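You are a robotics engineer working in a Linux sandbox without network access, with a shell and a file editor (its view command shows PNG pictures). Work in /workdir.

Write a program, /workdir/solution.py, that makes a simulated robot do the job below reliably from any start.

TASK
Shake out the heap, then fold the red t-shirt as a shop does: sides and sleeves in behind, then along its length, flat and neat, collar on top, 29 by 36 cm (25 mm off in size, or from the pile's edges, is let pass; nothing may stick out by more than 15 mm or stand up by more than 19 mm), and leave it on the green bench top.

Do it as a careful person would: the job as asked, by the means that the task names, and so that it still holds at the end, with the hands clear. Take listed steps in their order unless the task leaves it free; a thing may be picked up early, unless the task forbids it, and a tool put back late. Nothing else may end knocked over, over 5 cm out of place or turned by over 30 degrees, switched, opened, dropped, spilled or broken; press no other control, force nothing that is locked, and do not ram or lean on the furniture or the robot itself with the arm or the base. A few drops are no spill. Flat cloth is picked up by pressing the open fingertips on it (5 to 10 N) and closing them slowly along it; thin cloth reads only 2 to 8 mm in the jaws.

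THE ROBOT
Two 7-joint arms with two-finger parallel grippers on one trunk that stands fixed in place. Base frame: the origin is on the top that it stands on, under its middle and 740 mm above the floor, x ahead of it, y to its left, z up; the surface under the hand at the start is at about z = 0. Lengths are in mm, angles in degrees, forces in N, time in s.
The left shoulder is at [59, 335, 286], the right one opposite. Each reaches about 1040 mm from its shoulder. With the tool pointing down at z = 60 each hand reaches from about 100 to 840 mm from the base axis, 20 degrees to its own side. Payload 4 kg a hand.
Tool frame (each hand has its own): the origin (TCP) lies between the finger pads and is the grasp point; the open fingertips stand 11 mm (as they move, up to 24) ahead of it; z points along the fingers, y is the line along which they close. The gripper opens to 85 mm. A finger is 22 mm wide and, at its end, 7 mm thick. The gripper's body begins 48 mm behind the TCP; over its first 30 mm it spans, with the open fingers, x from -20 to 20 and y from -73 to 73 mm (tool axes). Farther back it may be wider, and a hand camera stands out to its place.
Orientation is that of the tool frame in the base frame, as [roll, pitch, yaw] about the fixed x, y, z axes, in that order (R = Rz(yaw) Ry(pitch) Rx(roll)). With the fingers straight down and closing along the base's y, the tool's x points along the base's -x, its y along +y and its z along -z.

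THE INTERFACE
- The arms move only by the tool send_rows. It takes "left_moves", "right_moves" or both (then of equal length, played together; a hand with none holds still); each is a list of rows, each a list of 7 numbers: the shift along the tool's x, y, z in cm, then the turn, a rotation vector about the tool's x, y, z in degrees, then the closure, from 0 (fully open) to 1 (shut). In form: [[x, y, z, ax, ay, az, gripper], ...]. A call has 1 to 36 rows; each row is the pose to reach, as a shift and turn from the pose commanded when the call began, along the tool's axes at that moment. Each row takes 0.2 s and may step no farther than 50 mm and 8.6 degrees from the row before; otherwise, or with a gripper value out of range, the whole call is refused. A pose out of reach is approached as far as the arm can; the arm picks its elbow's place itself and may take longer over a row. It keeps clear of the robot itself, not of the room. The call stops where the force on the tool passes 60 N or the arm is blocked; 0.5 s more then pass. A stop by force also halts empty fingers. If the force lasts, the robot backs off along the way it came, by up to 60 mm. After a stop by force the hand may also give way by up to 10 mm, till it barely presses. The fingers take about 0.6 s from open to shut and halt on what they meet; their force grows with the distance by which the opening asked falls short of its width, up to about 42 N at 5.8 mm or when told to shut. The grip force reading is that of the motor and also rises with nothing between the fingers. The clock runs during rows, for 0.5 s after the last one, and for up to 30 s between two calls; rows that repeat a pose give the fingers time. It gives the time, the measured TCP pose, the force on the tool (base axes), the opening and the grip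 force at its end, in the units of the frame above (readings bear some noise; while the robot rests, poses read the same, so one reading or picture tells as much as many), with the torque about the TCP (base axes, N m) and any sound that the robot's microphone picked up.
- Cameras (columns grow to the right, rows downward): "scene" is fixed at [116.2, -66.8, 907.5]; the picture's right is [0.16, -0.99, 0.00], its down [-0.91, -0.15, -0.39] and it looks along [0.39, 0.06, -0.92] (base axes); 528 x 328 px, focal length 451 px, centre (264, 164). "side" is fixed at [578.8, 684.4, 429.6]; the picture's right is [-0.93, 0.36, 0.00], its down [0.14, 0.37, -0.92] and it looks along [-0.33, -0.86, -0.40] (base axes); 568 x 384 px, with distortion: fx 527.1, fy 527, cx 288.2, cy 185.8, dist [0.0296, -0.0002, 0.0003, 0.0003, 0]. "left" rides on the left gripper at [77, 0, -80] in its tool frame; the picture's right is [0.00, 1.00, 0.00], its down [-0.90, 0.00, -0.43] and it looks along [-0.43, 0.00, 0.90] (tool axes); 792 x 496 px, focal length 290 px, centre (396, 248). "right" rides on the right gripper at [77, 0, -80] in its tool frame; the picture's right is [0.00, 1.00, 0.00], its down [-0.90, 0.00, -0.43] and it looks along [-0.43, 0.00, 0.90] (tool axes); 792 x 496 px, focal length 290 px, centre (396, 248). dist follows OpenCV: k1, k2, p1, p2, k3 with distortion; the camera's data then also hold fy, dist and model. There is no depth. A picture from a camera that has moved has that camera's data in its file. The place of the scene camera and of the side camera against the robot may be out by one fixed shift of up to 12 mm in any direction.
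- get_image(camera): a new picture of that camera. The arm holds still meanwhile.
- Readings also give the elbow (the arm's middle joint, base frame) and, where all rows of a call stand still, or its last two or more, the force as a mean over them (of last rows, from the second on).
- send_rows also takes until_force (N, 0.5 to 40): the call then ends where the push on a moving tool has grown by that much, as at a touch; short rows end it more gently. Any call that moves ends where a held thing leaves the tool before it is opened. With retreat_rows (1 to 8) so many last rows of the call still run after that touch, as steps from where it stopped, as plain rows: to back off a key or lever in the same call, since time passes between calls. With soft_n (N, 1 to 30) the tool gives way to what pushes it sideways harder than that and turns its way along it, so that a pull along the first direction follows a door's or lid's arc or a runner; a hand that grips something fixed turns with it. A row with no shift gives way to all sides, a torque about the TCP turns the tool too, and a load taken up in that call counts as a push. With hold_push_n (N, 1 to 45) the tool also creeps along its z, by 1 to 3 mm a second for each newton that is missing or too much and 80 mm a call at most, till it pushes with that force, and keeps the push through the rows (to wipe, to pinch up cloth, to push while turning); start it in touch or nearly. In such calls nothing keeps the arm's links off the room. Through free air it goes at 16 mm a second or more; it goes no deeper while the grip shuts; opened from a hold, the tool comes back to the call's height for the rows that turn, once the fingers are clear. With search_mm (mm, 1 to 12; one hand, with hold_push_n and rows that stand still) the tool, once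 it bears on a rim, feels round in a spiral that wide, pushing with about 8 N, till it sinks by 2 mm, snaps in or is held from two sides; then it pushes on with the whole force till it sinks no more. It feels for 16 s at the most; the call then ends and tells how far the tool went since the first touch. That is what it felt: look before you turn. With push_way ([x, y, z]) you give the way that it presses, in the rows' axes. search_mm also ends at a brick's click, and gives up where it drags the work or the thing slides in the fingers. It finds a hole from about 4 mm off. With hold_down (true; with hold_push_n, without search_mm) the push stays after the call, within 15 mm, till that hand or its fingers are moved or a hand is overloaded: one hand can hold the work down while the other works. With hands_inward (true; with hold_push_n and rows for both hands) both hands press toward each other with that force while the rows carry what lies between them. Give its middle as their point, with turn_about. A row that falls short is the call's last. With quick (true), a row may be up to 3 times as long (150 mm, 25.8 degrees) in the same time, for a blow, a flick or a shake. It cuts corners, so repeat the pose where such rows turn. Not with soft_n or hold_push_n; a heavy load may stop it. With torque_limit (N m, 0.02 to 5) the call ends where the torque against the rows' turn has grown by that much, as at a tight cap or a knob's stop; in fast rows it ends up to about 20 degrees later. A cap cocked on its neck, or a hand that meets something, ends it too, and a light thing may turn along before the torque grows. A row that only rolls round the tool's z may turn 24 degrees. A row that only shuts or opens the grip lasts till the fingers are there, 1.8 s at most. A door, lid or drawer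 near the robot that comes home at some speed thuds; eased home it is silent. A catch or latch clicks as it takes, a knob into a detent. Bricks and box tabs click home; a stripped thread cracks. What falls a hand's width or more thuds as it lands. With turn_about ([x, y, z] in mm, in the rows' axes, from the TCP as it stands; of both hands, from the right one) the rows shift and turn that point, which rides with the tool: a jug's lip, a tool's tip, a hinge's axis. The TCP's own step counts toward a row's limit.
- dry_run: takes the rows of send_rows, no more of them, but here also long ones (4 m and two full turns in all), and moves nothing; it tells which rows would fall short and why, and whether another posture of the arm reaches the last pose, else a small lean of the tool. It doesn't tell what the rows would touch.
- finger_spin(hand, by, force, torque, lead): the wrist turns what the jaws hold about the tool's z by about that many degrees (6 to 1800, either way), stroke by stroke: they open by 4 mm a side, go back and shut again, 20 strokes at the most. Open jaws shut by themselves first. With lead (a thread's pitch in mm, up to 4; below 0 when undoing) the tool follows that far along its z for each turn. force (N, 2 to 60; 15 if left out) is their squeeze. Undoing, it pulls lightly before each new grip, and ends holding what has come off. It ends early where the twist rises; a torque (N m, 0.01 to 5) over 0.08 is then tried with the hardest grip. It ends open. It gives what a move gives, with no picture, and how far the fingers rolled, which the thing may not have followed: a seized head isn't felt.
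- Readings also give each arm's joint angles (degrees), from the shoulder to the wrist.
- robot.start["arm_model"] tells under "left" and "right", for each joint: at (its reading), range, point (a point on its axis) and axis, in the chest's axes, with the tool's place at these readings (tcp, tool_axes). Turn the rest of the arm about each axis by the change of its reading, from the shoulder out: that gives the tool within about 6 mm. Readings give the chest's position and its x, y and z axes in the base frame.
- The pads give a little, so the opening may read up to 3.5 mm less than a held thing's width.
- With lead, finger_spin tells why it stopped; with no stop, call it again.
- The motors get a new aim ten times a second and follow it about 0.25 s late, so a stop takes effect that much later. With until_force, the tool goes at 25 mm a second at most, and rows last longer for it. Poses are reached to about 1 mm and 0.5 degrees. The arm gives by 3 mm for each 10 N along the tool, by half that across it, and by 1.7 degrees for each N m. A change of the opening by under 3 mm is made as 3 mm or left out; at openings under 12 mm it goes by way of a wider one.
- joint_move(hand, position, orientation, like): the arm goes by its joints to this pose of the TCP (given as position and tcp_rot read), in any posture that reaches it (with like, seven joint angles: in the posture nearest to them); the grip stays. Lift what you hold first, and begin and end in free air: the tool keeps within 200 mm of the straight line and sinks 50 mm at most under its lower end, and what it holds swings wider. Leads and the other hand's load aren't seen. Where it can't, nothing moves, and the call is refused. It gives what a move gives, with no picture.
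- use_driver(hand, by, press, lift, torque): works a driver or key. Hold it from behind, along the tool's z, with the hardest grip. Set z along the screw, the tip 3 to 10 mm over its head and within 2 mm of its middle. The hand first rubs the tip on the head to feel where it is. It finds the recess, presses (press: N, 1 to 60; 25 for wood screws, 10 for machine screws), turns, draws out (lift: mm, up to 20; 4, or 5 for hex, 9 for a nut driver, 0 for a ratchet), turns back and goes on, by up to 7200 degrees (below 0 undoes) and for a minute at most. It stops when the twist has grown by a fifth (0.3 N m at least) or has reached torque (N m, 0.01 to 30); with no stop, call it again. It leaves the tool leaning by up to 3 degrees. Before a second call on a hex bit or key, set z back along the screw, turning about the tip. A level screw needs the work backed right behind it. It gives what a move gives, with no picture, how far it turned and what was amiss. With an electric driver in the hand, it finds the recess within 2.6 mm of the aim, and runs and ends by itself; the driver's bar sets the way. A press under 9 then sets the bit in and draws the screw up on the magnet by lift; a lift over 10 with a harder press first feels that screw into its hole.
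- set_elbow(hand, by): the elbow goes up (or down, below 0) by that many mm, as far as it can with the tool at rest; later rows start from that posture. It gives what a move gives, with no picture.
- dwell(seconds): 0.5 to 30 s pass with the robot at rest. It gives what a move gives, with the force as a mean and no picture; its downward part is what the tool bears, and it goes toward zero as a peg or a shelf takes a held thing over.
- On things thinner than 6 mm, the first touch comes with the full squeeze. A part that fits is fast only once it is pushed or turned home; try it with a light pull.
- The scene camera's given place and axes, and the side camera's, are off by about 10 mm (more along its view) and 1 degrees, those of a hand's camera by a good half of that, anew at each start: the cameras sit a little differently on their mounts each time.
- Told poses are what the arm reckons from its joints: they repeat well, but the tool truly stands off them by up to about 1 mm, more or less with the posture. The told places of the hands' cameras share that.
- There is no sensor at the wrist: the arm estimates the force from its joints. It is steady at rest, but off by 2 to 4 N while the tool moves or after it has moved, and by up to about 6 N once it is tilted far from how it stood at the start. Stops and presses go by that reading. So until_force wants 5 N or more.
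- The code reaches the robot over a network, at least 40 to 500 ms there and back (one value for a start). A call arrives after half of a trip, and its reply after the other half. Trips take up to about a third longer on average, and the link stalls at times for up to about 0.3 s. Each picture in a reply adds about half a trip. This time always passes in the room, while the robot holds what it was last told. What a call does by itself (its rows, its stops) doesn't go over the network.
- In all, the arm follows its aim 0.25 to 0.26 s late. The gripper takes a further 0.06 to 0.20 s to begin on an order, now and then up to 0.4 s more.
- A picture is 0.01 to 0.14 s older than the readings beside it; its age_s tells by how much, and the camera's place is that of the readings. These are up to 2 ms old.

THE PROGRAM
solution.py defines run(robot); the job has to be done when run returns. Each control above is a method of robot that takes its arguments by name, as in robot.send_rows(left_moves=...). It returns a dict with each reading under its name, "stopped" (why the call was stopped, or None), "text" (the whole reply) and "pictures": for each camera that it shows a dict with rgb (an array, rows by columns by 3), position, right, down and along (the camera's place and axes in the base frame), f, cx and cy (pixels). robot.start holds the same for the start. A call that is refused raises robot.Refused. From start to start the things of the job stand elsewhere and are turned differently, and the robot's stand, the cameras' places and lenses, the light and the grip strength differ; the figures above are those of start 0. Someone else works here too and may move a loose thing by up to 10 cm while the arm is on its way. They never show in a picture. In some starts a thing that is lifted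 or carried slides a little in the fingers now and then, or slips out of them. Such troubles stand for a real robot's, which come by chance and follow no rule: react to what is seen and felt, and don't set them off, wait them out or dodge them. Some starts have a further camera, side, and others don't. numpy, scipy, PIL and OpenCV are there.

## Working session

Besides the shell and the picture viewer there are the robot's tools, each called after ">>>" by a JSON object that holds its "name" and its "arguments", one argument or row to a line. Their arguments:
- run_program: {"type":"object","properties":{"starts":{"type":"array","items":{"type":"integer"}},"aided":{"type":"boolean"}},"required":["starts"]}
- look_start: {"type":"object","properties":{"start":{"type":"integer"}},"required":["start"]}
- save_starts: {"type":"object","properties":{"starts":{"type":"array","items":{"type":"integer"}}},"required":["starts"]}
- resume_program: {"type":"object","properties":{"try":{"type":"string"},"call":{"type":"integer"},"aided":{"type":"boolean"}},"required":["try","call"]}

Start 0 reads:
clock: 0.0
left_position: [512.6, 177.2, 243.2]
left_tcp_rot: [180.0, 0.0, 180.0]
left_force: [0.0, 0.0, 0.0]
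left_torque: [0.0, 0.0, 0.0]
left_gripper_width: 85.3
left_grasp_force: 0.1
left_joint angles: [-9.1, 33.3, -46.1, 83.7, 24.4, 73.3, 140.8]
left_elbow: [282.8, 373.0, 640.0]
right_position: [532.0, -244.8, 245.4]
right_tcp_rot: [-180.0, 0.0, -179.9]
right_force: [0.0, 0.0, 0.0]
right_torque: [0.0, 0.0, 0.0]
right_gripper_width: 85.3
right_grasp_force: 0.0
right_joint angles: [-17.9, 33.7, -47.2, 83.1, 25.1, 74.1, 148.7]
right_elbow: [276.2, -408.0, 638.1]
chest position: [0.0, 0.1, 286.0]
chest axes: [[1.0, 0.0004, 0.0], [-0.0004, 1.0, 0.0], [0.0, 0.0, 1.0]]
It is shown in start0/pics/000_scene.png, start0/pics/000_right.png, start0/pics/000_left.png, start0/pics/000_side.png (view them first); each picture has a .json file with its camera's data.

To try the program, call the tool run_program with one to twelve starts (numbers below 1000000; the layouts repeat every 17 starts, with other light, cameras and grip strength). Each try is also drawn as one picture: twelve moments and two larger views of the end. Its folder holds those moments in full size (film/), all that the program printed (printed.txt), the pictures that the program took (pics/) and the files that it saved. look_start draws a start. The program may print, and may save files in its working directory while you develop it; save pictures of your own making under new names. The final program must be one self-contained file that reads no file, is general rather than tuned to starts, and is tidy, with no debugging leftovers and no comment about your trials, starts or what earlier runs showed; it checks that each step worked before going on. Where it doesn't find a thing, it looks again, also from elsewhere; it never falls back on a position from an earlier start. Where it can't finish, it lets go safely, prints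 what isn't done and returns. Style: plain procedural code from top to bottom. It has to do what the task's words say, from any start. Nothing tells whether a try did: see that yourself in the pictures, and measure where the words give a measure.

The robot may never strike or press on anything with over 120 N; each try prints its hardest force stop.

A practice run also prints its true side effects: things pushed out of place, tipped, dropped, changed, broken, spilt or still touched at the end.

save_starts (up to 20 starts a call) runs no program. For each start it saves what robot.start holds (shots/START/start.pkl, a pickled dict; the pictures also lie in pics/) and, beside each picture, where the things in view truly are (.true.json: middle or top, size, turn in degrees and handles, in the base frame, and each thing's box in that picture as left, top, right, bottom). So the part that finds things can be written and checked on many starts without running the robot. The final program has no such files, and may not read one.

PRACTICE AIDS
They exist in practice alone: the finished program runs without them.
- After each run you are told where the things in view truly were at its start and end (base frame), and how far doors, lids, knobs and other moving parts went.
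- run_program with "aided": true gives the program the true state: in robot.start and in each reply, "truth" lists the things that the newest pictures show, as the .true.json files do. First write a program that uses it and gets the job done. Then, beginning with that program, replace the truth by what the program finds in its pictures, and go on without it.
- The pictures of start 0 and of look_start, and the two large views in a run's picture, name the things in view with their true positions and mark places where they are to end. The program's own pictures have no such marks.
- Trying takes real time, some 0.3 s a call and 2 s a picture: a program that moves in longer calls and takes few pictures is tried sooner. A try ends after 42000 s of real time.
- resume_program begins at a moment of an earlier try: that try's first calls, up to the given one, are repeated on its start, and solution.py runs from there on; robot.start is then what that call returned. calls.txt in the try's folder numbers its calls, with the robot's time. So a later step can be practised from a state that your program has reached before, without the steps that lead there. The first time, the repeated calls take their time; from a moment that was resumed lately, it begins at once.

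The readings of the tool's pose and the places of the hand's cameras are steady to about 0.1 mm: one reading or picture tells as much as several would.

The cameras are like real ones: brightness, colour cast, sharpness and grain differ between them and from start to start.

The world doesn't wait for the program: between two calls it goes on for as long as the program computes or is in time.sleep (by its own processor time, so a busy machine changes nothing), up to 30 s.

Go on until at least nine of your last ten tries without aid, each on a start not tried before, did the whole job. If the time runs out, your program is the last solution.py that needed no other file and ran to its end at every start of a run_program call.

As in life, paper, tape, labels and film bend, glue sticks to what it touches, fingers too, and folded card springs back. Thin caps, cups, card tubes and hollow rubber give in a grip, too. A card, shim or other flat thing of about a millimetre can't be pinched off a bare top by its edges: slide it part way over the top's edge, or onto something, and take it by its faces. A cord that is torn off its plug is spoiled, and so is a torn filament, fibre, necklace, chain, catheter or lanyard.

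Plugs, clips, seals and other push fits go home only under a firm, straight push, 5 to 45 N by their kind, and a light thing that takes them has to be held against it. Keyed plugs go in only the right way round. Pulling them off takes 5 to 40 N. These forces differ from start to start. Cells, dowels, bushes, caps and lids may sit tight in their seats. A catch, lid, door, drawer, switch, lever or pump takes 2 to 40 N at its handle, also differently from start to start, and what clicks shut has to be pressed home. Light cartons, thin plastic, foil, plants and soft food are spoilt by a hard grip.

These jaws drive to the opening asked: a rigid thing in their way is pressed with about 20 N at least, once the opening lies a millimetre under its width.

```bash
cd /workdir; ls -laR . | head -50; cat start0/pics/*.json; nproc; free -g; python3 -c "import numpy, scipy, cv2, PIL; print(numpy.__version__, scipy.__version__, cv2.__version__, PIL.__version__)"; python3 --version; pip list 2>/dev/null
```

```text
.:
total 16
drwxr-xr-x  4 agent agent 4096 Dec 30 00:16 .
drwxr-xr-x 22 root  root  4096 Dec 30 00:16 ..
drwxr-xr-x  2 agent agent 4096 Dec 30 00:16 pics
drwxr-xr-x  3 agent agent 4096 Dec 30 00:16 start0

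./pics:
total 8
drwxr-xr-x 2 agent agent 4096 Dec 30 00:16 .
drwxr-xr-x 4 agent agent 4096 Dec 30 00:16 ..

./start0:
total 12
drwxr-xr-x 3 agent agent 4096 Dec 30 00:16 .
drwxr-xr-x 4 agent agent 4096 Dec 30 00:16 ..
drwxr-xr-x 2 agent agent 4096 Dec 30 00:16 pics

./start0/pics:
total 1216
drwxr-xr-x 2 agent agent   4096 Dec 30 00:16 .
drwxr-xr-x 3 agent agent   4096 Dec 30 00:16 ..
-rw-r--r-- 1 agent agent    192 Jan  1  1970 000_left.json
-rw-r--r-- 1 agent agent 415817 Jan  1  1970 000_left.png
-rw-r--r-- 1 agent agent    195 Jan  1  1970 000_right.json
-rw-r--r-- 1 agent agent 359329 Jan  1  1970 000_right.png
-rw-r--r-- 1 agent agent    194 Jan  1  1970 000_scene.json
-rw-r--r-- 1 agent agent 212564 Jan  1  1970 000_scene.png
-rw-r--r-- 1 agent agent    272 Jan  1  1970 000_side.json
-rw-r--r-- 1 agent agent 227695 Jan  1  1970 000_side.png
{"position": [435.9, 177.1, 323.3], "right": [0.0022, 1.0, -0.0009], "down": [0.9018, -0.0016, 0.432], "along": [0.432, -0.0017, -0.9018], "f": 289.5, "cx": 396.0, "cy": 248.0, "age_s": 0.037}{"position": [455.0, -244.7, 325.6], "right": [0.0004, 1.0, -0.0007], "down": [0.9021, -0.0001, 0.4317], "along": [0.4317, -0.0008, -0.9021], "f": 289.5, "cx": 396.0, "cy": 248.0, "age_s": 0.034}{"position": [116.2, -66.8, 907.5], "right": [0.1649, -0.9863, 0.0], "down": [-0.908, -0.1518, -0.3905], "along": [0.3851, 0.0644, -0.9206], "f": 450.6, "cx": 264.0, "cy": 164.0, "age_s": 0.118}{"position": [578.8, 684.4, 429.6], "right": [-0.934, 0.3572, 0.0], "down": [0.1428, 0.3734, -0.9166], "along": [-0.3274, -0.8561, -0.3998], "f": 527.1, "cx": 288.2, "cy": 185.8, "fy": 527.0, "dist": [0.0296, -0.0002, 0.0003, 0.0003, 0], "model": "radial", "age_s": 0.064}2
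               total        used        free      shared  buff/cache   available
Mem:               3           0           3           0           0           3
Swap:              0           0           0
2.3.5 1.16.1 4.12.0 12.3.0
Python 3.13.15
```

View /workdir/start0/pics/000_scene.png

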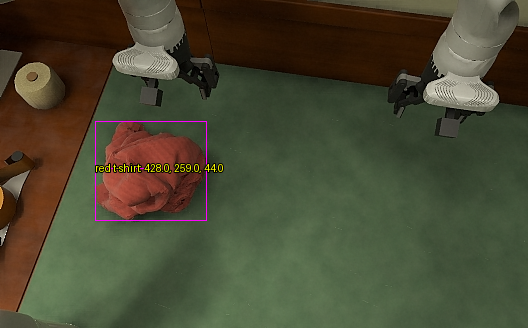

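View /workdir/start0/pics/000_right.png

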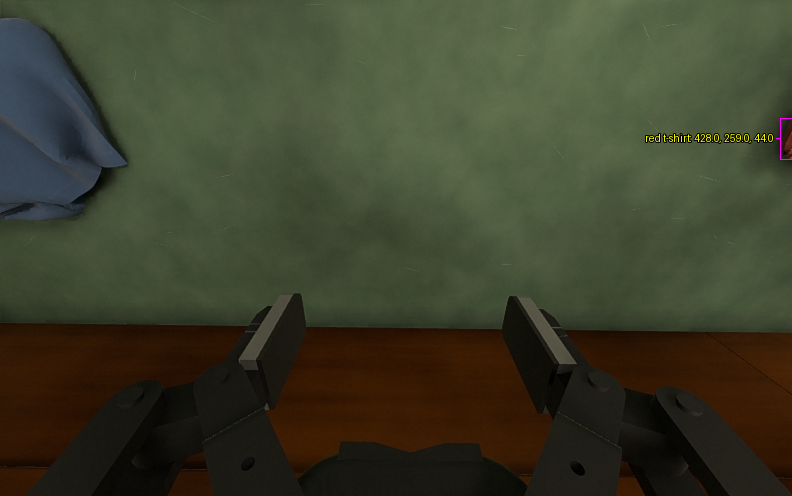

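View /workdir/start0/pics/000_left.png

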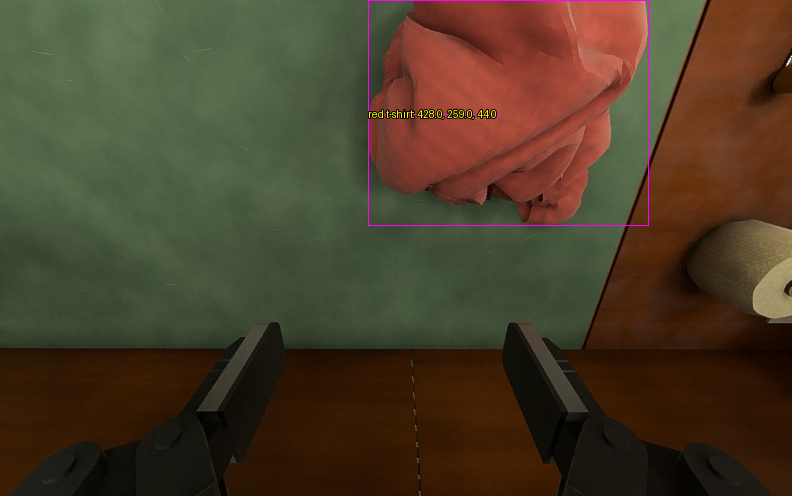

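View /workdir/start0/pics/000_side.png

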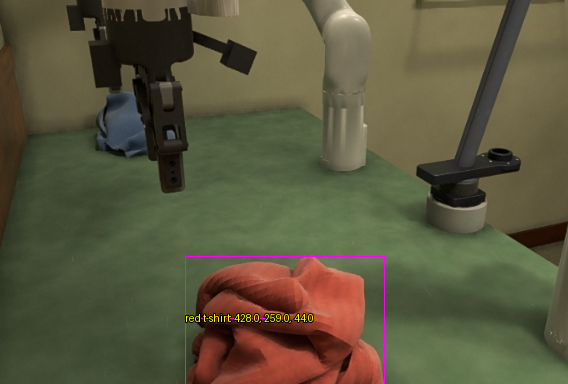

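>>> {"name": "save_starts", "arguments": {
  "starts": [0,1,2,3,4,5,6,7,8,9,10,11,12,13,14,15,16]
}}

```text
shots/0: start.pkl, pics/000_scene.true.json, pics/000_right.true.json, pics/000_left.true.json, pics/000_side.true.json
shots/1: start.pkl, pics/000_scene.true.json, pics/000_right.true.json, pics/000_left.true.json, pics/000_side.true.json
shots/2: start.pkl, pics/000_scene.true.json, pics/000_right.true.json, pics/000_left.true.json, pics/000_side.true.json
shots/3: start.pkl, pics/000_scene.true.json, pics/000_right.true.json, pics/000_left.true.json, pics/000_side.true.json
shots/4: start.pkl, pics/000_scene.true.json, pics/000_right.true.json, pics/000_left.true.json, pics/000_side.true.json
shots/5: start.pkl, pics/000_scene.true.json, pics/000_right.true.json, pics/000_left.true.json, pics/000_side.true.json
shots/6: start.pkl, pics/000_scene.true.json, pics/000_right.true.json, pics/000_left.true.json, pics/000_side.true.json
shots/7: start.pkl, pics/000_scene.true.json, pics/000_right.true.json, pics/000_left.true.json, pics/000_side.true.json
shots/8: start.pkl, pics/000_scene.true.json, pics/000_right.true.json, pics/000_left.true.json, pics/000_side.true.json
shots/9: start.pkl, pics/000_scene.true.json, pics/000_right.true.json, pics/000_left.true.json, pics/000_side.true.json
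shots/10: start.pkl, pics/000_scene.true.json, pics/000_right.true.json, pics/000_left.true.json, pics/000_side.true.json
shots/11: start.pkl, pics/000_scene.true.json, pics/000_right.true.json, pics/000_left.true.json, pics/000_side.true.json
shots/12: start.pkl, pics/000_scene.true.json, pics/000_right.true.json, pics/000_left.true.json, pics/000_side.true.json
shots/13: start.pkl, pics/000_scene.true.json, pics/000_right.true.json, pics/000_left.true.json, pics/000_side.true.json
shots/14: start.pkl, pics/000_scene.true.json, pics/000_right.true.json, pics/000_left.true.json, pics/000_side.true.json
shots/15: start.pkl, pics/000_scene.true.json, pics/000_right.true.json, pics/000_left.true.json, pics/000_side.true.json
shots/16: start.pkl, pics/000_scene.true.json, pics/000_right.true.json, pics/000_left.true.json, pics/000_side.true.json
```

>>> {"name": "look_start", "arguments": {
  "start": 1
}}

```text
clock: 0.0
left_position: [495.4, 330.0, 285.5]
left_tcp_rot: [-180.0, 0.0, 179.9]
left_force: [0.0, 0.0, 0.0]
left_torque: [0.0, 0.0, 0.0]
left_gripper_width: 85.1
left_grasp_force: 0.1
left_joint angles: [-39.7, 31.8, -64.9, 86.6, 29.0, 80.0, 153.2]
left_elbow: [221.1, 476.0, 646.0]
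right_position: [456.4, -62.7, 256.5]
right_tcp_rot: [-180.0, 0.1, 179.9]
right_force: [0.0, 0.0, 0.0]
right_torque: [0.0, 0.0, 0.0]
right_gripper_width: 85.1
right_grasp_force: 0.1
right_joint angles: [21.0, 26.9, -20.1, 82.8, 9.5, 71.9, 137.9]
right_elbow: [238.1, -268.0, 662.0]
chest position: [0.1, -0.1, 285.8]
chest axes: [[1.0, -0.0002, 0.0], [0.0002, 1.0, 0.0], [0.0, 0.0, 1.0]]
pictures: runs/002_start1/pics/000_scene.png, runs/002_start1/pics/000_right.png, runs/002_start1/pics/000_left.png, runs/002_start1/pics/000_side.png
```

```bash
cd /workdir; ls shots/0 shots/0/pics; cat shots/0/pics/000_scene.true.json; echo; for i in $(seq 0 16); do echo $i; cat shots/$i/pics/000_scene.true.json; echo; done; python3 -c "
import pickle
d=pickle.load(open('shots/0/start.pkl','rb'))
for k,v in d.items():
    if k=='pictures':
        for c,p in v.items(): print(c,{a:(b.shape if hasattr(b,'shape') else b) for a,b in p.items()})
    else: print(k,':',v)
"
```

```text
shots/0:
pics
start.pkl

shots/0/pics:
000_left.json
000_left.png
000_left.true.json
000_right.json
000_right.png
000_right.true.json
000_scene.json
000_scene.png
000_scene.true.json
000_side.json
000_side.png
000_side.true.json
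{"time_s": 0.0, "things": [{"name": "green bench top", "top": [348.0, -199.0, 0.0], "size": [1278.0, 780.0], "yaw": 90.0}, {"name": "red t-shirt", "centre": [428.0, 259.0, 44.0], "corners": [[342.0, 210.0, 62.0], [488.0, 161.0, 3.0], [539.0, 376.0, 7.0], [383.0, 383.0, 2.0]], "top_z": 144.0, "own_corners": [[520.0, 236.0, 5.0], [411.0, 245.0, 2.0], [548.0, 353.0, 12.0], [472.0, 179.0, 1.0]], "lies_open": 0.12, "neck": [335.0, 327.0, 4.0], "box": [95, 121, 206, 220]}]}
0
{"time_s": 0.0, "things": [{"name": "green bench top", "top": [348.0, -199.0, 0.0], "size": [1278.0, 780.0], "yaw": 90.0}, {"name": "red t-shirt", "centre": [428.0, 259.0, 44.0], "corners": [[342.0, 210.0, 62.0], [488.0, 161.0, 3.0], [539.0, 376.0, 7.0], [383.0, 383.0, 2.0]], "top_z": 144.0, "own_corners": [[520.0, 236.0, 5.0], [411.0, 245.0, 2.0], [548.0, 353.0, 12.0], [472.0, 179.0, 1.0]], "lies_open": 0.12, "neck": [335.0, 327.0, 4.0], "box": [95, 121, 206, 220]}]}
1
{"time_s": 0.0, "things": [{"name": "green bench top", "top": [105.0, 37.0, 0.0], "size": [1278.0, 780.0], "yaw": 45.0}, {"name": "red t-shirt", "centre": [516.0, 244.0, 44.0], "corners": [[474.0, 369.0, 9.0], [419.0, 224.0, 62.0], [543.0, 133.0, 3.0], [657.0, 321.0, 7.0]], "top_z": 145.0, "own_corners": [[596.0, 193.0, 5.0], [496.0, 236.0, 2.0], [658.0, 297.0, 12.0], [533.0, 155.0, 1.0]], "lies_open": 0.12, "neck": [448.0, 338.0, 4.0], "box": [78, 127, 173, 217]}, {"name": "red tape gun", "centre": [584.0, 645.0, 29.0], "size": [307.0, 125.0, 58.0], "yaw": -35.0, "tilt": 0, "foot_top_z": [0.0, 58.0], "handles": [[498.0, 684.0, 29.0]], "box": [0, 202, 10, 264]}, {"name": "twine spool", "centre": [822.0, 415.0, 39.0], "size": [92.0, 92.0, 78.0], "yaw": 45.0, "tilt": 0, "foot_top_z": [0.0, 78.0], "box": [0, 105, 28, 133]}]}
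2
{"time_s": 0.0, "things": [{"name": "green bench top", "top": [348.0, -199.0, 0.0], "size": [1278.0, 780.0], "yaw": 90.0}, {"name": "red t-shirt", "centre": [524.0, 241.0, 44.0], "corners": [[442.0, 186.0, 61.0], [591.0, 148.0, 3.0], [626.0, 365.0, 7.0], [438.0, 341.0, 10.0]], "top_z": 144.0, "own_corners": [[617.0, 224.0, 5.0], [508.0, 226.0, 2.0], [636.0, 343.0, 12.0], [573.0, 165.0, 1.0]], "lies_open": 0.12, "neck": [426.0, 303.0, 4.0], "box": [271, 227, 360, 319]}]}
3
{"time_s": 0.0, "things": [{"name": "green bench top", "top": [148.0, -99.0, 0.0], "size": [1278.0, 780.0], "yaw": 90.0}, {"name": "red t-shirt", "centre": [340.0, 359.0, 44.0], "corners": [[266.0, 294.0, 61.0], [418.0, 275.0, 3.0], [425.0, 496.0, 7.0], [271.0, 472.0, 2.0]], "top_z": 144.0, "own_corners": [[434.0, 354.0, 5.0], [326.0, 342.0, 2.0], [438.0, 475.0, 12.0], [399.0, 290.0, 1.0]], "lies_open": 0.12, "neck": [235.0, 408.0, 4.0], "box": [186, 78, 254, 137]}, {"name": "twine spool", "centre": [388.0, 675.0, 39.0], "size": [92.0, 92.0, 78.0], "yaw": 90.0, "tilt": 0, "foot_top_z": [0.0, 78.0], "box": [157, 39, 185, 69]}]}
4
{"time_s": 0.0, "things": [{"name": "green bench top", "top": [105.0, -33.0, 0.0], "size": [1278.0, 780.0], "yaw": 45.0}, {"name": "red t-shirt", "centre": [469.0, 237.0, 44.0], "corners": [[370.0, 240.0, 62.0], [470.0, 122.0, 3.0], [625.0, 280.0, 7.0], [495.0, 367.0, 2.0]], "top_z": 144.0, "own_corners": [[535.0, 170.0, 5.0], [448.0, 234.0, 2.0], [620.0, 255.0, 12.0], [465.0, 146.0, 1.0]], "lies_open": 0.12, "neck": [425.0, 344.0, 4.0], "box": [71, 191, 166, 279]}]}
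5
{"time_s": 0.0, "things": [{"name": "green bench top", "top": [348.0, -149.0, 0.0], "size": [1278.0, 780.0], "yaw": 90.0}, {"name": "red t-shirt", "centre": [405.0, 314.0, 44.0], "corners": [[331.0, 249.0, 62.0], [483.0, 229.0, 3.0], [492.0, 449.0, 7.0], [338.0, 427.0, 2.0]], "top_z": 145.0, "own_corners": [[500.0, 308.0, 5.0], [392.0, 296.0, 2.0], [505.0, 428.0, 12.0], [464.0, 243.0, 1.0]], "lies_open": 0.12, "neck": [301.0, 363.0, 4.0], "box": [89, 103, 196, 200]}, {"name": "twine spool", "centre": [588.0, 625.0, 39.0], "size": [92.0, 92.0, 78.0], "yaw": 90.0, "tilt": 0, "foot_top_z": [0.0, 78.0], "box": [47, 28, 75, 70]}, {"name": "red tape gun", "centre": [257.0, 619.0, 29.0], "size": [307.0, 125.0, 58.0], "yaw": 10.0, "tilt": 0, "foot_top_z": [0.0, 58.0], "handles": [[168.0, 586.0, 29.0]], "box": [0, 117, 41, 178]}]}
6
{"time_s": 0.0, "things": [{"name": "green bench top", "top": [298.0, -249.0, 0.0], "size": [1278.0, 780.0], "yaw": 90.0}, {"name": "red t-shirt", "centre": [499.0, 243.0, 44.0], "corners": [[414.0, 343.0, 2.0], [436.0, 167.0, 62.0], [590.0, 172.0, 3.0], [563.0, 391.0, 7.0]], "top_z": 144.0, "own_corners": [[593.0, 252.0, 5.0], [489.0, 223.0, 2.0], [579.0, 372.0, 12.0], [568.0, 183.0, 1.0]], "lies_open": 0.12, "neck": [388.0, 274.0, 4.0], "box": [88, 147, 170, 234]}]}
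7
{"time_s": 0.0, "things": [{"name": "green bench top", "top": [105.0, -104.0, 0.0], "size": [1278.0, 780.0], "yaw": 45.0}, {"name": "red t-shirt", "centre": [523.0, 90.0, 44.0], "corners": [[506.0, 221.0, 2.0], [429.0, 61.0, 62.0], [560.0, -19.0, 3.0], [657.0, 180.0, 7.0]], "top_z": 145.0, "own_corners": [[607.0, 47.0, 4.0], [504.0, 80.0, 2.0], [660.0, 155.0, 12.0], [548.0, 3.0, 1.0]], "lies_open": 0.12, "neck": [447.0, 177.0, 4.0], "box": [320, 196, 404, 261]}]}
8
{"time_s": 0.0, "things": [{"name": "green bench top", "top": [105.0, -33.0, 0.0], "size": [1278.0, 780.0], "yaw": 45.0}, {"name": "red t-shirt", "centre": [459.0, 247.0, 44.0], "corners": [[363.0, 271.0, 62.0], [434.0, 135.0, 3.0], [619.0, 254.0, 7.0], [476.0, 378.0, 9.0]], "top_z": 144.0, "own_corners": [[507.0, 166.0, 5.0], [437.0, 248.0, 2.0], [609.0, 231.0, 12.0], [435.0, 159.0, 1.0]], "lies_open": 0.12, "neck": [439.0, 361.0, 4.0], "box": [355, 99, 451, 194]}, {"name": "twine spool", "centre": [822.0, 344.0, 39.0], "size": [92.0, 92.0, 78.0], "yaw": 45.0, "tilt": 0, "foot_top_z": [0.0, 78.0], "box": [523, 191, 528, 215]}, {"name": "red tape gun", "centre": [584.0, 574.0, 29.0], "size": [307.0, 125.0, 58.0], "yaw": -35.0, "tilt": 0, "foot_top_z": [0.0, 58.0], "handles": [[498.0, 613.0, 29.0]], "box": [471, 22, 526, 140]}]}
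9
{"time_s": 0.0, "things": [{"name": "green bench top", "top": [348.0, -249.0, 0.0], "size": [1278.0, 780.0], "yaw": 90.0}, {"name": "red t-shirt", "centre": [419.0, 195.0, 44.0], "corners": [[301.0, 252.0, 9.0], [366.0, 111.0, 61.0], [518.0, 136.0, 3.0], [463.0, 350.0, 7.0]], "top_z": 144.0, "own_corners": [[511.0, 216.0, 5.0], [411.0, 174.0, 2.0], [481.0, 333.0, 12.0], [496.0, 145.0, 1.0]], "lies_open": 0.12, "neck": [305.0, 212.0, 4.0], "box": [60, 130, 183, 247]}]}
10
{"time_s": 0.0, "things": [{"name": "green bench top", "top": [298.0, -249.0, 0.0], "size": [1278.0, 780.0], "yaw": 90.0}, {"name": "red t-shirt", "centre": [454.0, 181.0, 44.0], "corners": [[368.0, 132.0, 62.0], [514.0, 83.0, 3.0], [565.0, 297.0, 7.0], [376.0, 287.0, 9.0]], "top_z": 145.0, "own_corners": [[545.0, 157.0, 4.0], [437.0, 167.0, 2.0], [574.0, 274.0, 12.0], [498.0, 101.0, 1.0]], "lies_open": 0.12, "neck": [361.0, 249.0, 4.0], "box": [100, 78, 208, 178]}]}
11
{"time_s": 0.0, "things": [{"name": "green bench top", "top": [348.0, -199.0, 0.0], "size": [1278.0, 780.0], "yaw": 90.0}, {"name": "red t-shirt", "centre": [526.0, 229.0, 44.0], "corners": [[442.0, 331.0, 2.0], [461.0, 154.0, 62.0], [615.0, 156.0, 3.0], [592.0, 375.0, 7.0]], "top_z": 144.0, "own_corners": [[620.0, 236.0, 4.0], [515.0, 209.0, 2.0], [608.0, 356.0, 12.0], [594.0, 167.0, 1.0]], "lies_open": 0.12, "neck": [415.0, 262.0, 4.0], "box": [339, 123, 425, 207]}]}
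12
{"time_s": 0.0, "things": [{"name": "green bench top", "top": [348.0, 201.0, 0.0], "size": [1278.0, 780.0], "yaw": 90.0}, {"name": "red t-shirt", "centre": [522.0, 673.0, 44.0], "corners": [[432.0, 770.0, 2.0], [463.0, 594.0, 62.0], [616.0, 607.0, 3.0], [578.0, 824.0, 7.0]], "top_z": 144.0, "own_corners": [[616.0, 686.0, 4.0], [513.0, 653.0, 2.0], [595.0, 806.0, 12.0], [594.0, 617.0, 1.0]], "lies_open": 0.12, "neck": [410.0, 699.0, 4.0], "box": [280, 69, 352, 140]}, {"name": "blue shorts", "centre": [474.0, -300.0, 33.0], "corners": [[393.0, -177.0, 3.0], [420.0, -406.0, 1.0], [567.0, -375.0, 34.0], [512.0, -151.0, 2.0]], "top_z": 115.0, "own_corners": [[520.0, -311.0, 1.0], [511.0, -181.0, 1.0], [406.0, -182.0, 6.0], [381.0, -331.0, 2.0]], "lies_open": 0.18, "neck": [454.0, -225.0, 1.0]}]}
13
{"time_s": 0.0, "things": [{"name": "green bench top", "top": [248.0, -199.0, 0.0], "size": [1278.0, 780.0], "yaw": 90.0}, {"name": "red t-shirt", "centre": [425.0, 228.0, 44.0], "corners": [[335.0, 325.0, 2.0], [366.0, 149.0, 61.0], [519.0, 161.0, 3.0], [482.0, 379.0, 7.0]], "top_z": 144.0, "own_corners": [[519.0, 241.0, 5.0], [416.0, 208.0, 2.0], [499.0, 361.0, 12.0], [497.0, 172.0, 1.0]], "lies_open": 0.12, "neck": [313.0, 254.0, 4.0], "box": [170, 58, 255, 131]}]}
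14
{"time_s": 0.0, "things": [{"name": "green bench top", "top": [35.0, -33.0, 0.0], "size": [1278.0, 780.0], "yaw": 45.0}, {"name": "red t-shirt", "centre": [456.0, 147.0, 44.0], "corners": [[446.0, 278.0, 2.0], [360.0, 122.0, 62.0], [487.0, 36.0, 3.0], [594.0, 229.0, 7.0]], "top_z": 144.0, "own_corners": [[537.0, 99.0, 5.0], [436.0, 137.0, 2.0], [596.0, 204.0, 12.0], [477.0, 58.0, 1.0]], "lies_open": 0.12, "neck": [385.0, 238.0, 4.0], "box": [143, 51, 227, 127]}, {"name": "twine spool", "centre": [752.0, 344.0, 39.0], "size": [92.0, 92.0, 78.0], "yaw": 45.0, "tilt": 0, "foot_top_z": [0.0, 78.0], "box": [108, 0, 125, 11]}, {"name": "red tape gun", "centre": [513.0, 574.0, 29.0], "size": [307.0, 125.0, 58.0], "yaw": -35.0, "tilt": 0, "foot_top_z": [0.0, 58.0], "handles": [[427.0, 614.0, 29.0]], "box": [0, 51, 82, 148]}]}
15
{"time_s": 0.0, "things": [{"name": "green bench top", "top": [298.0, -249.0, 0.0], "size": [1278.0, 780.0], "yaw": 90.0}, {"name": "red t-shirt", "centre": [414.0, 177.0, 44.0], "corners": [[310.0, 258.0, 2.0], [367.0, 89.0, 62.0], [517.0, 125.0, 3.0], [446.0, 334.0, 7.0]], "top_z": 145.0, "own_corners": [[504.0, 204.0, 4.0], [407.0, 156.0, 2.0], [466.0, 319.0, 12.0], [494.0, 132.0, 1.0]], "lies_open": 0.12, "neck": [299.0, 185.0, 4.0], "box": [97, 142, 210, 255]}]}
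16
{"time_s": 0.0, "things": [{"name": "green bench top", "top": [298.0, -199.0, 0.0], "size": [1278.0, 780.0], "yaw": 90.0}, {"name": "red t-shirt", "centre": [415.0, 226.0, 44.0], "corners": [[299.0, 290.0, 2.0], [383.0, 133.0, 61.0], [525.0, 192.0, 3.0], [422.0, 387.0, 7.0]], "top_z": 144.0, "own_corners": [[500.0, 268.0, 5.0], [412.0, 204.0, 2.0], [443.0, 375.0, 12.0], [501.0, 195.0, 1.0]], "lies_open": 0.12, "neck": [300.0, 216.0, 4.0], "box": [167, 75, 244, 147]}]}
stopped : None
text : clock: 0.0
left_position: [512.6, 177.2, 243.2]
left_tcp_rot: [180.0, 0.0, 180.0]
left_force: [0.0, 0.0, 0.0]
left_torque: [0.0, 0.0, 0.0]
left_gripper_width: 85.3
left_grasp_force: 0.1
left_joint angles: [-9.1, 33.3, -46.1, 83.7, 24.4, 73.3, 140.8]
left_elbow: [282.8, 373.0, 640.0]
right_position: [532.0, -244.8, 245.4]
right_tcp_rot: [-180.0, 0.0, -179.9]
right_force: [0.0, 0.0, 0.0]
right_torque: [0.0, 0.0, 0.0]
right_gripper_width: 85.3
right_grasp_force: 0.0
right_joint angles: [-17.9, 33.7, -47.2, 83.1, 25.1, 74.1, 148.7]
right_elbow: [276.2, -408.0, 638.1]
chest position: [0.0, 0.1, 286.0]
chest axes: [[1.0, 0.0004, 0.0], [-0.0004, 1.0, 0.0], [0.0, 0.0, 1.0]]
clock : 0.0
left_position : [512.6, 177.2, 243.2]
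left_tcp_rot : [180.0, 0.0, 180.0]
left_force : [0.0, 0.0, 0.0]
left_torque : [0.0, 0.0, 0.0]
left_gripper_width : 85.3
left_grasp_force : 0.1
left_joint angles : [-9.1, 33.3, -46.1, 83.7, 24.4, 73.3, 140.8]
left_elbow : [282.8, 373.0, 640.0]
right_position : [532.0, -244.8, 245.4]
right_tcp_rot : [-180.0, 0.0, -179.9]
right_force : [0.0, 0.0, 0.0]
right_torque : [0.0, 0.0, 0.0]
right_gripper_width : 85.3
right_grasp_force : 0.0
right_joint angles : [-17.9, 33.7, -47.2, 83.1, 25.1, 74.1, 148.7]
right_elbow : [276.2, -408.0, 638.1]
chest position : [0.0, 0.1, 286.0]
chest axes : [[1.0, 0.0004, 0.0], [-0.0004, 1.0, 0.0], [0.0, 0.0, 1.0]]
scene {'position': (3,), 'right': (3,), 'down': (3,), 'along': (3,), 'f': 450.6, 'cx': 264.0, 'cy': 164.0, 'age_s': 0.118, 'rgb': (328, 528, 3)}
right {'position': (3,), 'right': (3,), 'down': (3,), 'along': (3,), 'f': 289.5, 'cx': 396.0, 'cy': 248.0, 'age_s': 0.034, 'rgb': (496, 792, 3)}
left {'position': (3,), 'right': (3,), 'down': (3,), 'along': (3,), 'f': 289.5, 'cx': 396.0, 'cy': 248.0, 'age_s': 0.037, 'rgb': (496, 792, 3)}
side {'position': (3,), 'right': (3,), 'down': (3,), 'along': (3,), 'f': 527.1, 'cx': 288.2, 'cy': 185.8, 'fy': 527.0, 'dist': (5,), 'model': 'radial', 'age_s': 0.064, 'rgb': (384, 568, 3)}
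arm_model : {'left': {'at': [-9.12, 33.28, -46.14, 83.72, 24.38, 73.34, 140.76], 'range': [[-175.0, 175.0], [-126.0, 126.0], [-175.0, 175.0], [2.0, 145.0], [-175.0, 175.0], [-117.0, 117.0], [-175.0, 175.0]], 'point': [[60.0, 330.0, -128.3], [59.1, 335.3, 0.0], [172.1, 359.9, 175.9], [283.0, 373.2, 354.3], [434.5, 241.7, 297.1], [512.9, 177.3, 266.8], [512.8, 177.1, 99.3]], 'axis': [[0.0, 0.0, -1.0], [-0.1584, 0.9874, 0.0], [0.5419, 0.0869, 0.836], [0.4854, 0.7796, -0.3957], [0.7413, -0.6069, -0.2865], [0.6334, 0.7738, -0.0002], [0.0001, -0.0003, -1.0]], 'slides': [False, False, False, False, False, False, False], 'tcp': [512.8, 177.1, -42.7], 'tool_axes': [[-1.0, 0.0011, -0.0001], [0.0011, 1.0, -0.0003], [0.0001, -0.0003, -1.0]]}, 'right': {'at': [-17.93, 33.73, -47.24, 83.05, 25.09, 74.14, 148.7], 'range': [[-175.0, 175.0], [-126.0, 126.0], [-175.0, 175.0], [2.0, 145.0], [-175.0, 175.0], [-117.0, 117.0], [-175.0, 175.0]], 'point': [[60.0, -330.0, -128.3], [58.3, -335.1, 0.0], [167.5, -377.1, 175.0], [276.3, -407.8, 352.6], [445.2, -298.2, 298.1], [532.1, -245.1, 269.1], [532.0, -245.0, 101.7]], 'axis': [[0.0, 0.0, 1.0], [0.3079, 0.9514, 0.0], [-0.5283, 0.1709, -0.8317], [-0.3719, 0.834, 0.4077], [-0.8216, -0.5002, 0.2736], [-0.5201, 0.8541, -0.0002], [0.0002, 0.0004, 1.0]], 'slides': [False, False, False, False, False, False, False], 'tcp': [531.9, -245.1, -40.4], 'tool_axes': [[-1.0, -0.0007, 0.0002], [-0.0007, 1.0, -0.0004], [-0.0002, -0.0004, -1.0]]}}
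```

```bash
cd /workdir; mkdir -p dev v; cat > dev/m0.py <<'E'
import pickle,numpy as np,cv2
ims=[]
for i in range(17):
    d=pickle.load(open(f'shots/{i}/start.pkl','rb'))
    p=d['pictures']
    print(i,{c:(q['rgb'].shape[:2],np.round(q['position']).tolist(),round(q['f'])) for c,q in p.items() if c in('scene','side')},p['left']['rgb'].shape,p['left']['f'],d['left_position'],d['right_position'],d.get('chest position'))
    im=cv2.resize(p['scene']['rgb'],(480,300))[:,:,::-1].copy()
    cv2.putText(im,str(i),(5,25),0,0.9,(255,255,255),2)
    ims.append(im)
ims.append(ims[0]*0)
cv2.imwrite('v/a.png',np.vstack([np.hstack(ims[i:i+3]) for i in range(0,9,3)]))
cv2.imwrite('v/b.png',np.vstack([np.hstack(ims[i:i+3]) for i in range(9,18,3)]))
E
python3 dev/m0.py
```

```text
0 {'scene': ((328, 528), [116.0, -67.0, 908.0], 451), 'side': ((384, 568), [579.0, 684.0, 430.0], 527)} (496, 792, 3) 289.5 [512.6, 177.2, 243.2] [532.0, -244.8, 245.4] [0.0, 0.1, 286.0]
1 {'scene': ((328, 528), [102.0, 168.0, 991.0], 404), 'side': ((384, 568), [836.0, 1022.0, 414.0], 527)} (496, 792, 3) 289.5 [495.4, 330.0, 285.5] [456.4, -62.7, 256.5] [0.1, -0.1, 285.8]
2 {'scene': ((328, 528), [536.0, 88.0, 1290.0], 451), 'side': ((384, 568), [260.0, 723.0, 366.0], 527)} (496, 792, 3) 289.5 [426.7, 170.7, 306.5] [495.1, -225.2, 297.6] [0.0, 0.0, 285.6]
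3 {'scene': ((328, 528), [-7.0, -129.0, 981.0], 304), 'side': ((384, 568), [-478.0, 481.0, 367.0], 492)} (496, 792, 3) 289.5 [440.7, 446.1, 302.4] [376.0, 7.1, 277.8] [-0.1, 0.0, 285.7]
4 {'scene': ((328, 528), [50.0, 124.0, 972.0], 413), 'side': ((384, 568), [908.0, 424.0, 455.0], 504)} (496, 792, 3) 289.5 [485.7, 243.3, 326.7] [438.6, -137.6, 321.5] [0.1, -0.2, 285.8]
5 {'scene': ((328, 528), [153.0, -59.0, 932.0], 451), 'side': ((384, 568), [253.0, 786.0, 331.0], 527)} (496, 792, 3) 289.5 [520.1, 350.4, 244.4] [513.2, -179.1, 238.7] [-0.2, -0.1, 285.9]
6 {'scene': ((328, 528), [14.0, 250.0, 1247.0], 451), 'side': ((384, 568), [59.0, 658.0, 410.0], 527)} (496, 792, 3) 289.5 [367.2, 83.1, 331.5] [408.8, -210.7, 285.2] [-0.1, 0.2, 285.7]
7 {'scene': ((328, 528), [393.0, -146.0, 1359.0], 451), 'side': ((384, 568), [565.0, 594.0, 525.0], 498)} (496, 792, 3) 289.5 [455.7, 64.2, 250.5] [402.4, -222.9, 340.1] [-0.1, 0.0, 285.8]
8 {'scene': ((328, 528), [324.0, -124.0, 1027.0], 418), 'side': ((384, 568), [708.0, 639.0, 333.0], 527)} (496, 792, 3) 289.5 [494.1, 224.6, 241.2] [436.1, -147.2, 313.9] [0.1, 0.2, 285.8]
9 {'scene': ((328, 528), [107.0, -46.0, 910.0], 451), 'side': ((384, 568), [92.0, -741.0, 328.0], 527)} (496, 792, 3) 289.5 [429.6, 162.3, 303.0] [502.9, -297.1, 290.9] [-0.1, -0.0, 285.8]
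10 {'scene': ((328, 528), [156.0, -63.0, 939.0], 451), 'side': ((384, 568), [168.0, 688.0, 319.0], 527)} (496, 792, 3) 289.5 [428.1, 168.2, 338.9] [468.4, -274.7, 245.1] [0.1, 0.2, 285.5]
11 {'scene': ((328, 528), [572.0, -237.0, 892.0], 355), 'side': ((384, 568), [227.0, -690.0, 491.0], 527)} (496, 792, 3) 289.5 [430.9, 160.8, 261.6] [435.4, -147.4, 302.2] [-0.1, 0.3, 285.5]
12 {'scene': ((328, 528), [507.0, 93.0, 974.0], 377), 'side': ((384, 568), [-99.0, 914.0, 451.0], 527)} (496, 792, 3) 289.5 [427.6, 582.0, 258.4] [375.9, 17.9, 244.6] [0.0, 0.2, 285.8]
13 {'scene': ((328, 528), [87.0, -158.0, 916.0], 369), 'side': ((384, 568), [306.0, 742.0, 341.0], 527)} (496, 792, 3) 289.5 [418.0, 189.9, 332.3] [495.9, -224.2, 247.9] [-0.0, -0.1, 285.9]
14 {'scene': ((328, 528), [-3.0, 7.0, 1008.0], 376), 'side': ((384, 568), [271.0, 776.0, 402.0], 527)} (496, 792, 3) 289.5 [481.1, 253.0, 269.0] [353.5, -128.5, 340.1] [-0.0, 0.0, 285.9]
15 {'scene': ((328, 528), [100.0, 27.0, 918.0], 405), 'side': ((384, 568), [221.0, 698.0, 304.0], 527)} (496, 792, 3) 289.5 [443.1, 123.0, 324.1] [475.3, -263.7, 230.4] [-0.1, -0.1, 285.8]
16 {'scene': ((328, 528), [204.0, -124.0, 935.0], 345), 'side': ((384, 568), [-36.0, 1018.0, 363.0], 527)} (496, 792, 3) 289.5 [419.3, 188.9, 265.8] [515.8, -169.8, 235.2] [-0.0, -0.3, 285.8]
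```

View /workdir/v/a.png

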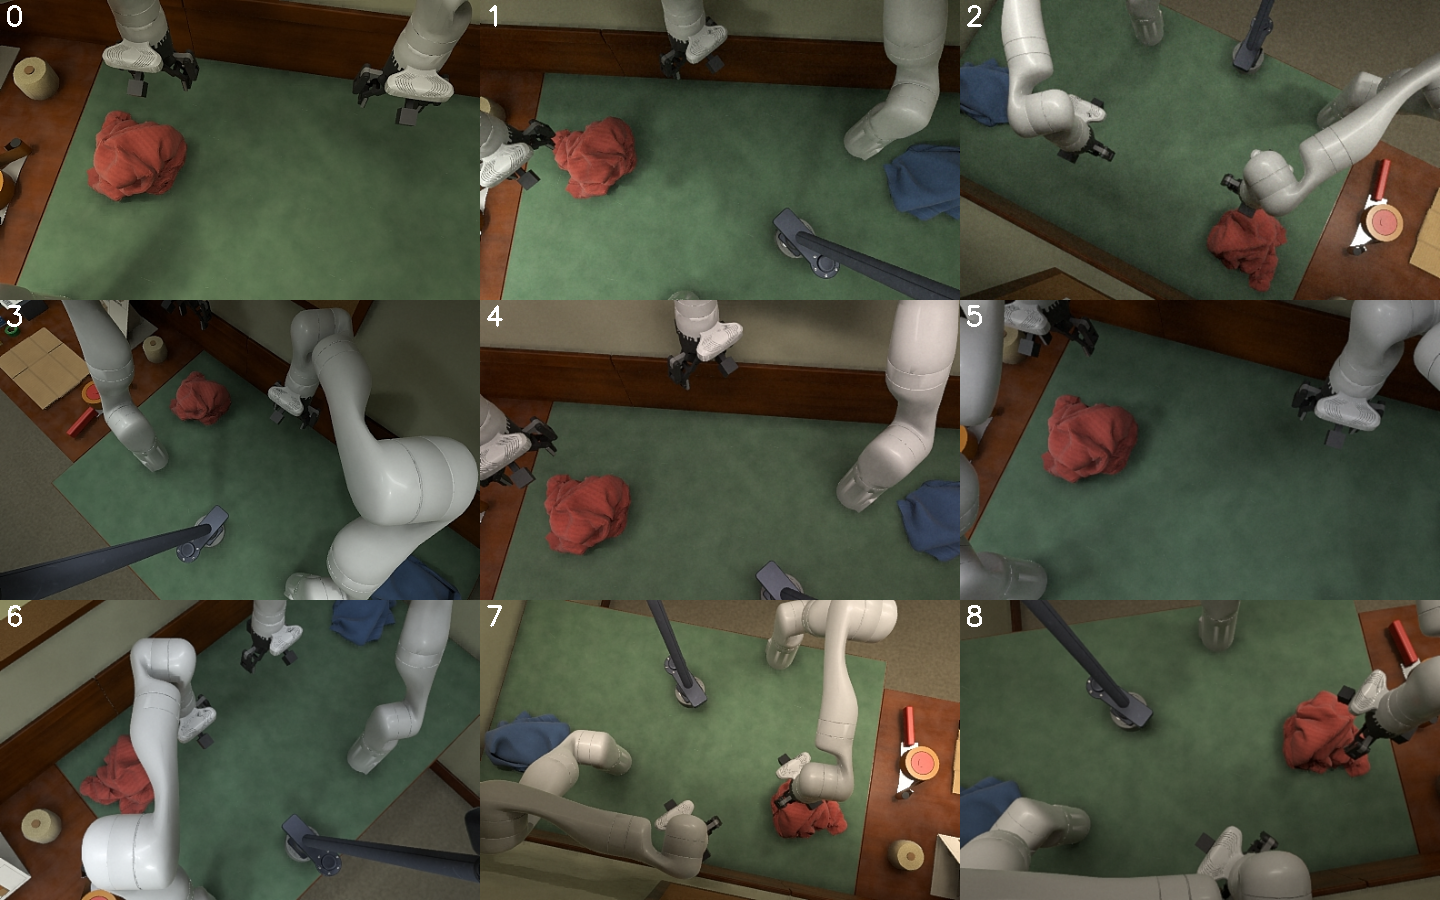

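View /workdir/v/b.png

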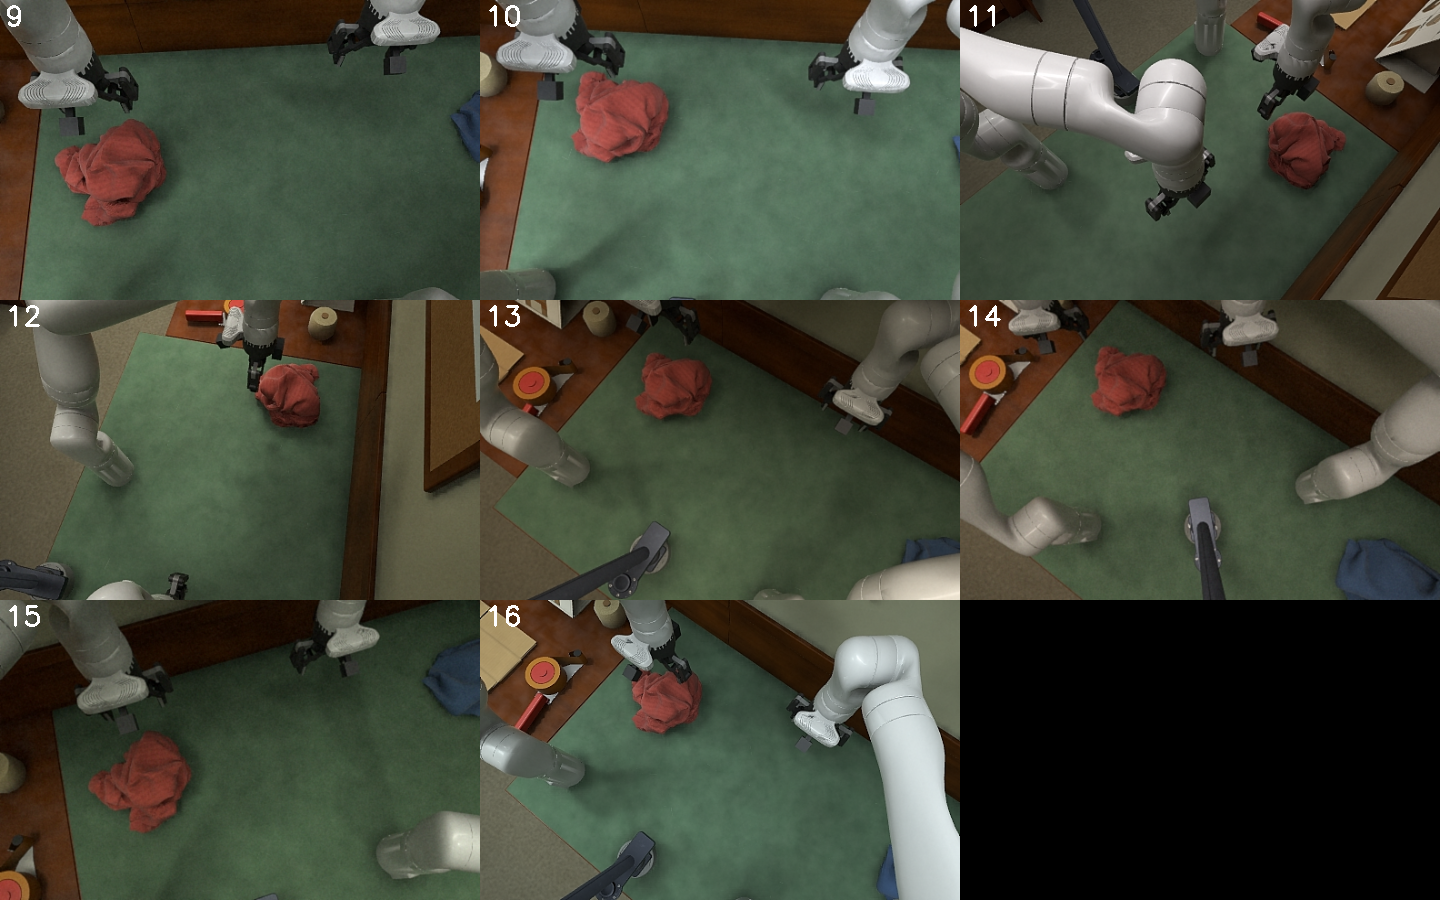

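```bash
cd /workdir; cat > dev/base0.py <<'E'
import time, json, pickle
import numpy as np, cv2
from scipy.spatial.transform import Rotation as Rot
HANDS=("left","right")
S={}
def note(r):
    S['r']=r
    return r
def pose(h):
    r=S['r']
    return np.array(r[h+'_position'],float), Rot.from_euler('xyz',r[h+'_tcp_rot'],degrees=True)
def down(yaw=0,tilt=0,tdir=0):
    R=Rot.from_euler('z',yaw,degrees=True)*Rot.from_euler('xyz',[180,0,180],degrees=True)
    if tilt:
        a=np.radians(tdir)
        R=Rot.from_rotvec(np.radians(tilt)*np.array([np.sin(a),-np.cos(a),0]))*R
    return R
def move(speed=200,hold=0,**kw):
    tg={h:kw.pop(h) for h in HANDS if h in kw}
    st={h:pose(h) for h in tg}
    n=1
    for h,(p,R,g) in tg.items():
        p=st[h][0] if p is None else np.array(p,float); R=st[h][1] if R is None else R
        g=S['g'][h] if g is None else g
        tg[h]=(p,R,g)
        n=max(n,int(np.ceil(np.linalg.norm(p-st[h][0])/(speed*.2))),int(np.ceil(np.degrees((st[h][1].inv()*R).magnitude())/8.2)))
    n=max(n,kw.pop('n',1))
    ts=[(i+1)/n for i in range(n)]+[1]*hold
    g0=dict(S['g'])
    for k in range(0,len(ts),36):
        a={}
        for h,(p,R,g) in tg.items():
            p0,R0=pose(h); rv=(st[h][1].inv()*R).as_rotvec()
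            rows=[]
            for t in ts[k:k+36]:
                pi=st[h][0]+(p-st[h][0])*t; Ri=st[h][1]*Rot.from_rotvec(rv*t)
                gi=g0[h]+(g-g0[h])*t
                rows.append([*(R0.inv().apply(pi-p0)/10),*np.degrees((R0.inv()*Ri).as_rotvec()),gi])
            a[h+'_moves']=[[float(x) for x in r] for r in rows]
            S['g'][h]=gi
        t0=time.time()
        r=note(S['robot'].send_rows(**a,**kw))
        print('move clock',r['clock'],'real',round(time.time()-t0,1),r['stopped'],[(r[h+'_position'],r[h+'_force'],r[h+'_gripper_width']) for h in tg],list(r['pictures']))
        if r['stopped']: break
    return r
def look(c):
    t0=time.time()
    r=S['robot'].get_image(camera=c)
    print('look',c,round(time.time()-t0,1))
    return r
def shirt(r):
    return [t for t in r['truth'] if 'shirt' in t['name']]
def init(robot):
    S['robot']=robot; S['r']=robot.start
    S['g']={h:(1.0 if robot.start[h+'_gripper_width']<20 else 0.0) for h in HANDS}
E
cat dev/base0.py > solution.py; cat >> solution.py <<'E'
def run(robot):
    init(robot)
    print(robot.start['truth'])
    print([a for a in dir(robot) if not a.startswith('_')])
    t=shirt(robot.start)[0]
    c=np.array(t['centre'])
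    r=move(left=([c[0],c[1],200],down(),0))
    print(r['text']); print(r.keys())
    move(left=([c[0],c[1],60],down(),0),speed=100)
    move(left=(None,None,1),n=4,hold=2)
    move(left=([c[0],c[1],400],down(),1))
    r=look('scene'); print(r['text']); print(r.keys())
    move(left=([420,50,700],down(),1))
    for c in ('scene','side','right','left'):
        r=look(c); print(shirt(r))
    r=robot.dry_run(left_moves=[[0,0,-30,0,0,0,1]]); print(r)
E
```

```text
(no output)
```

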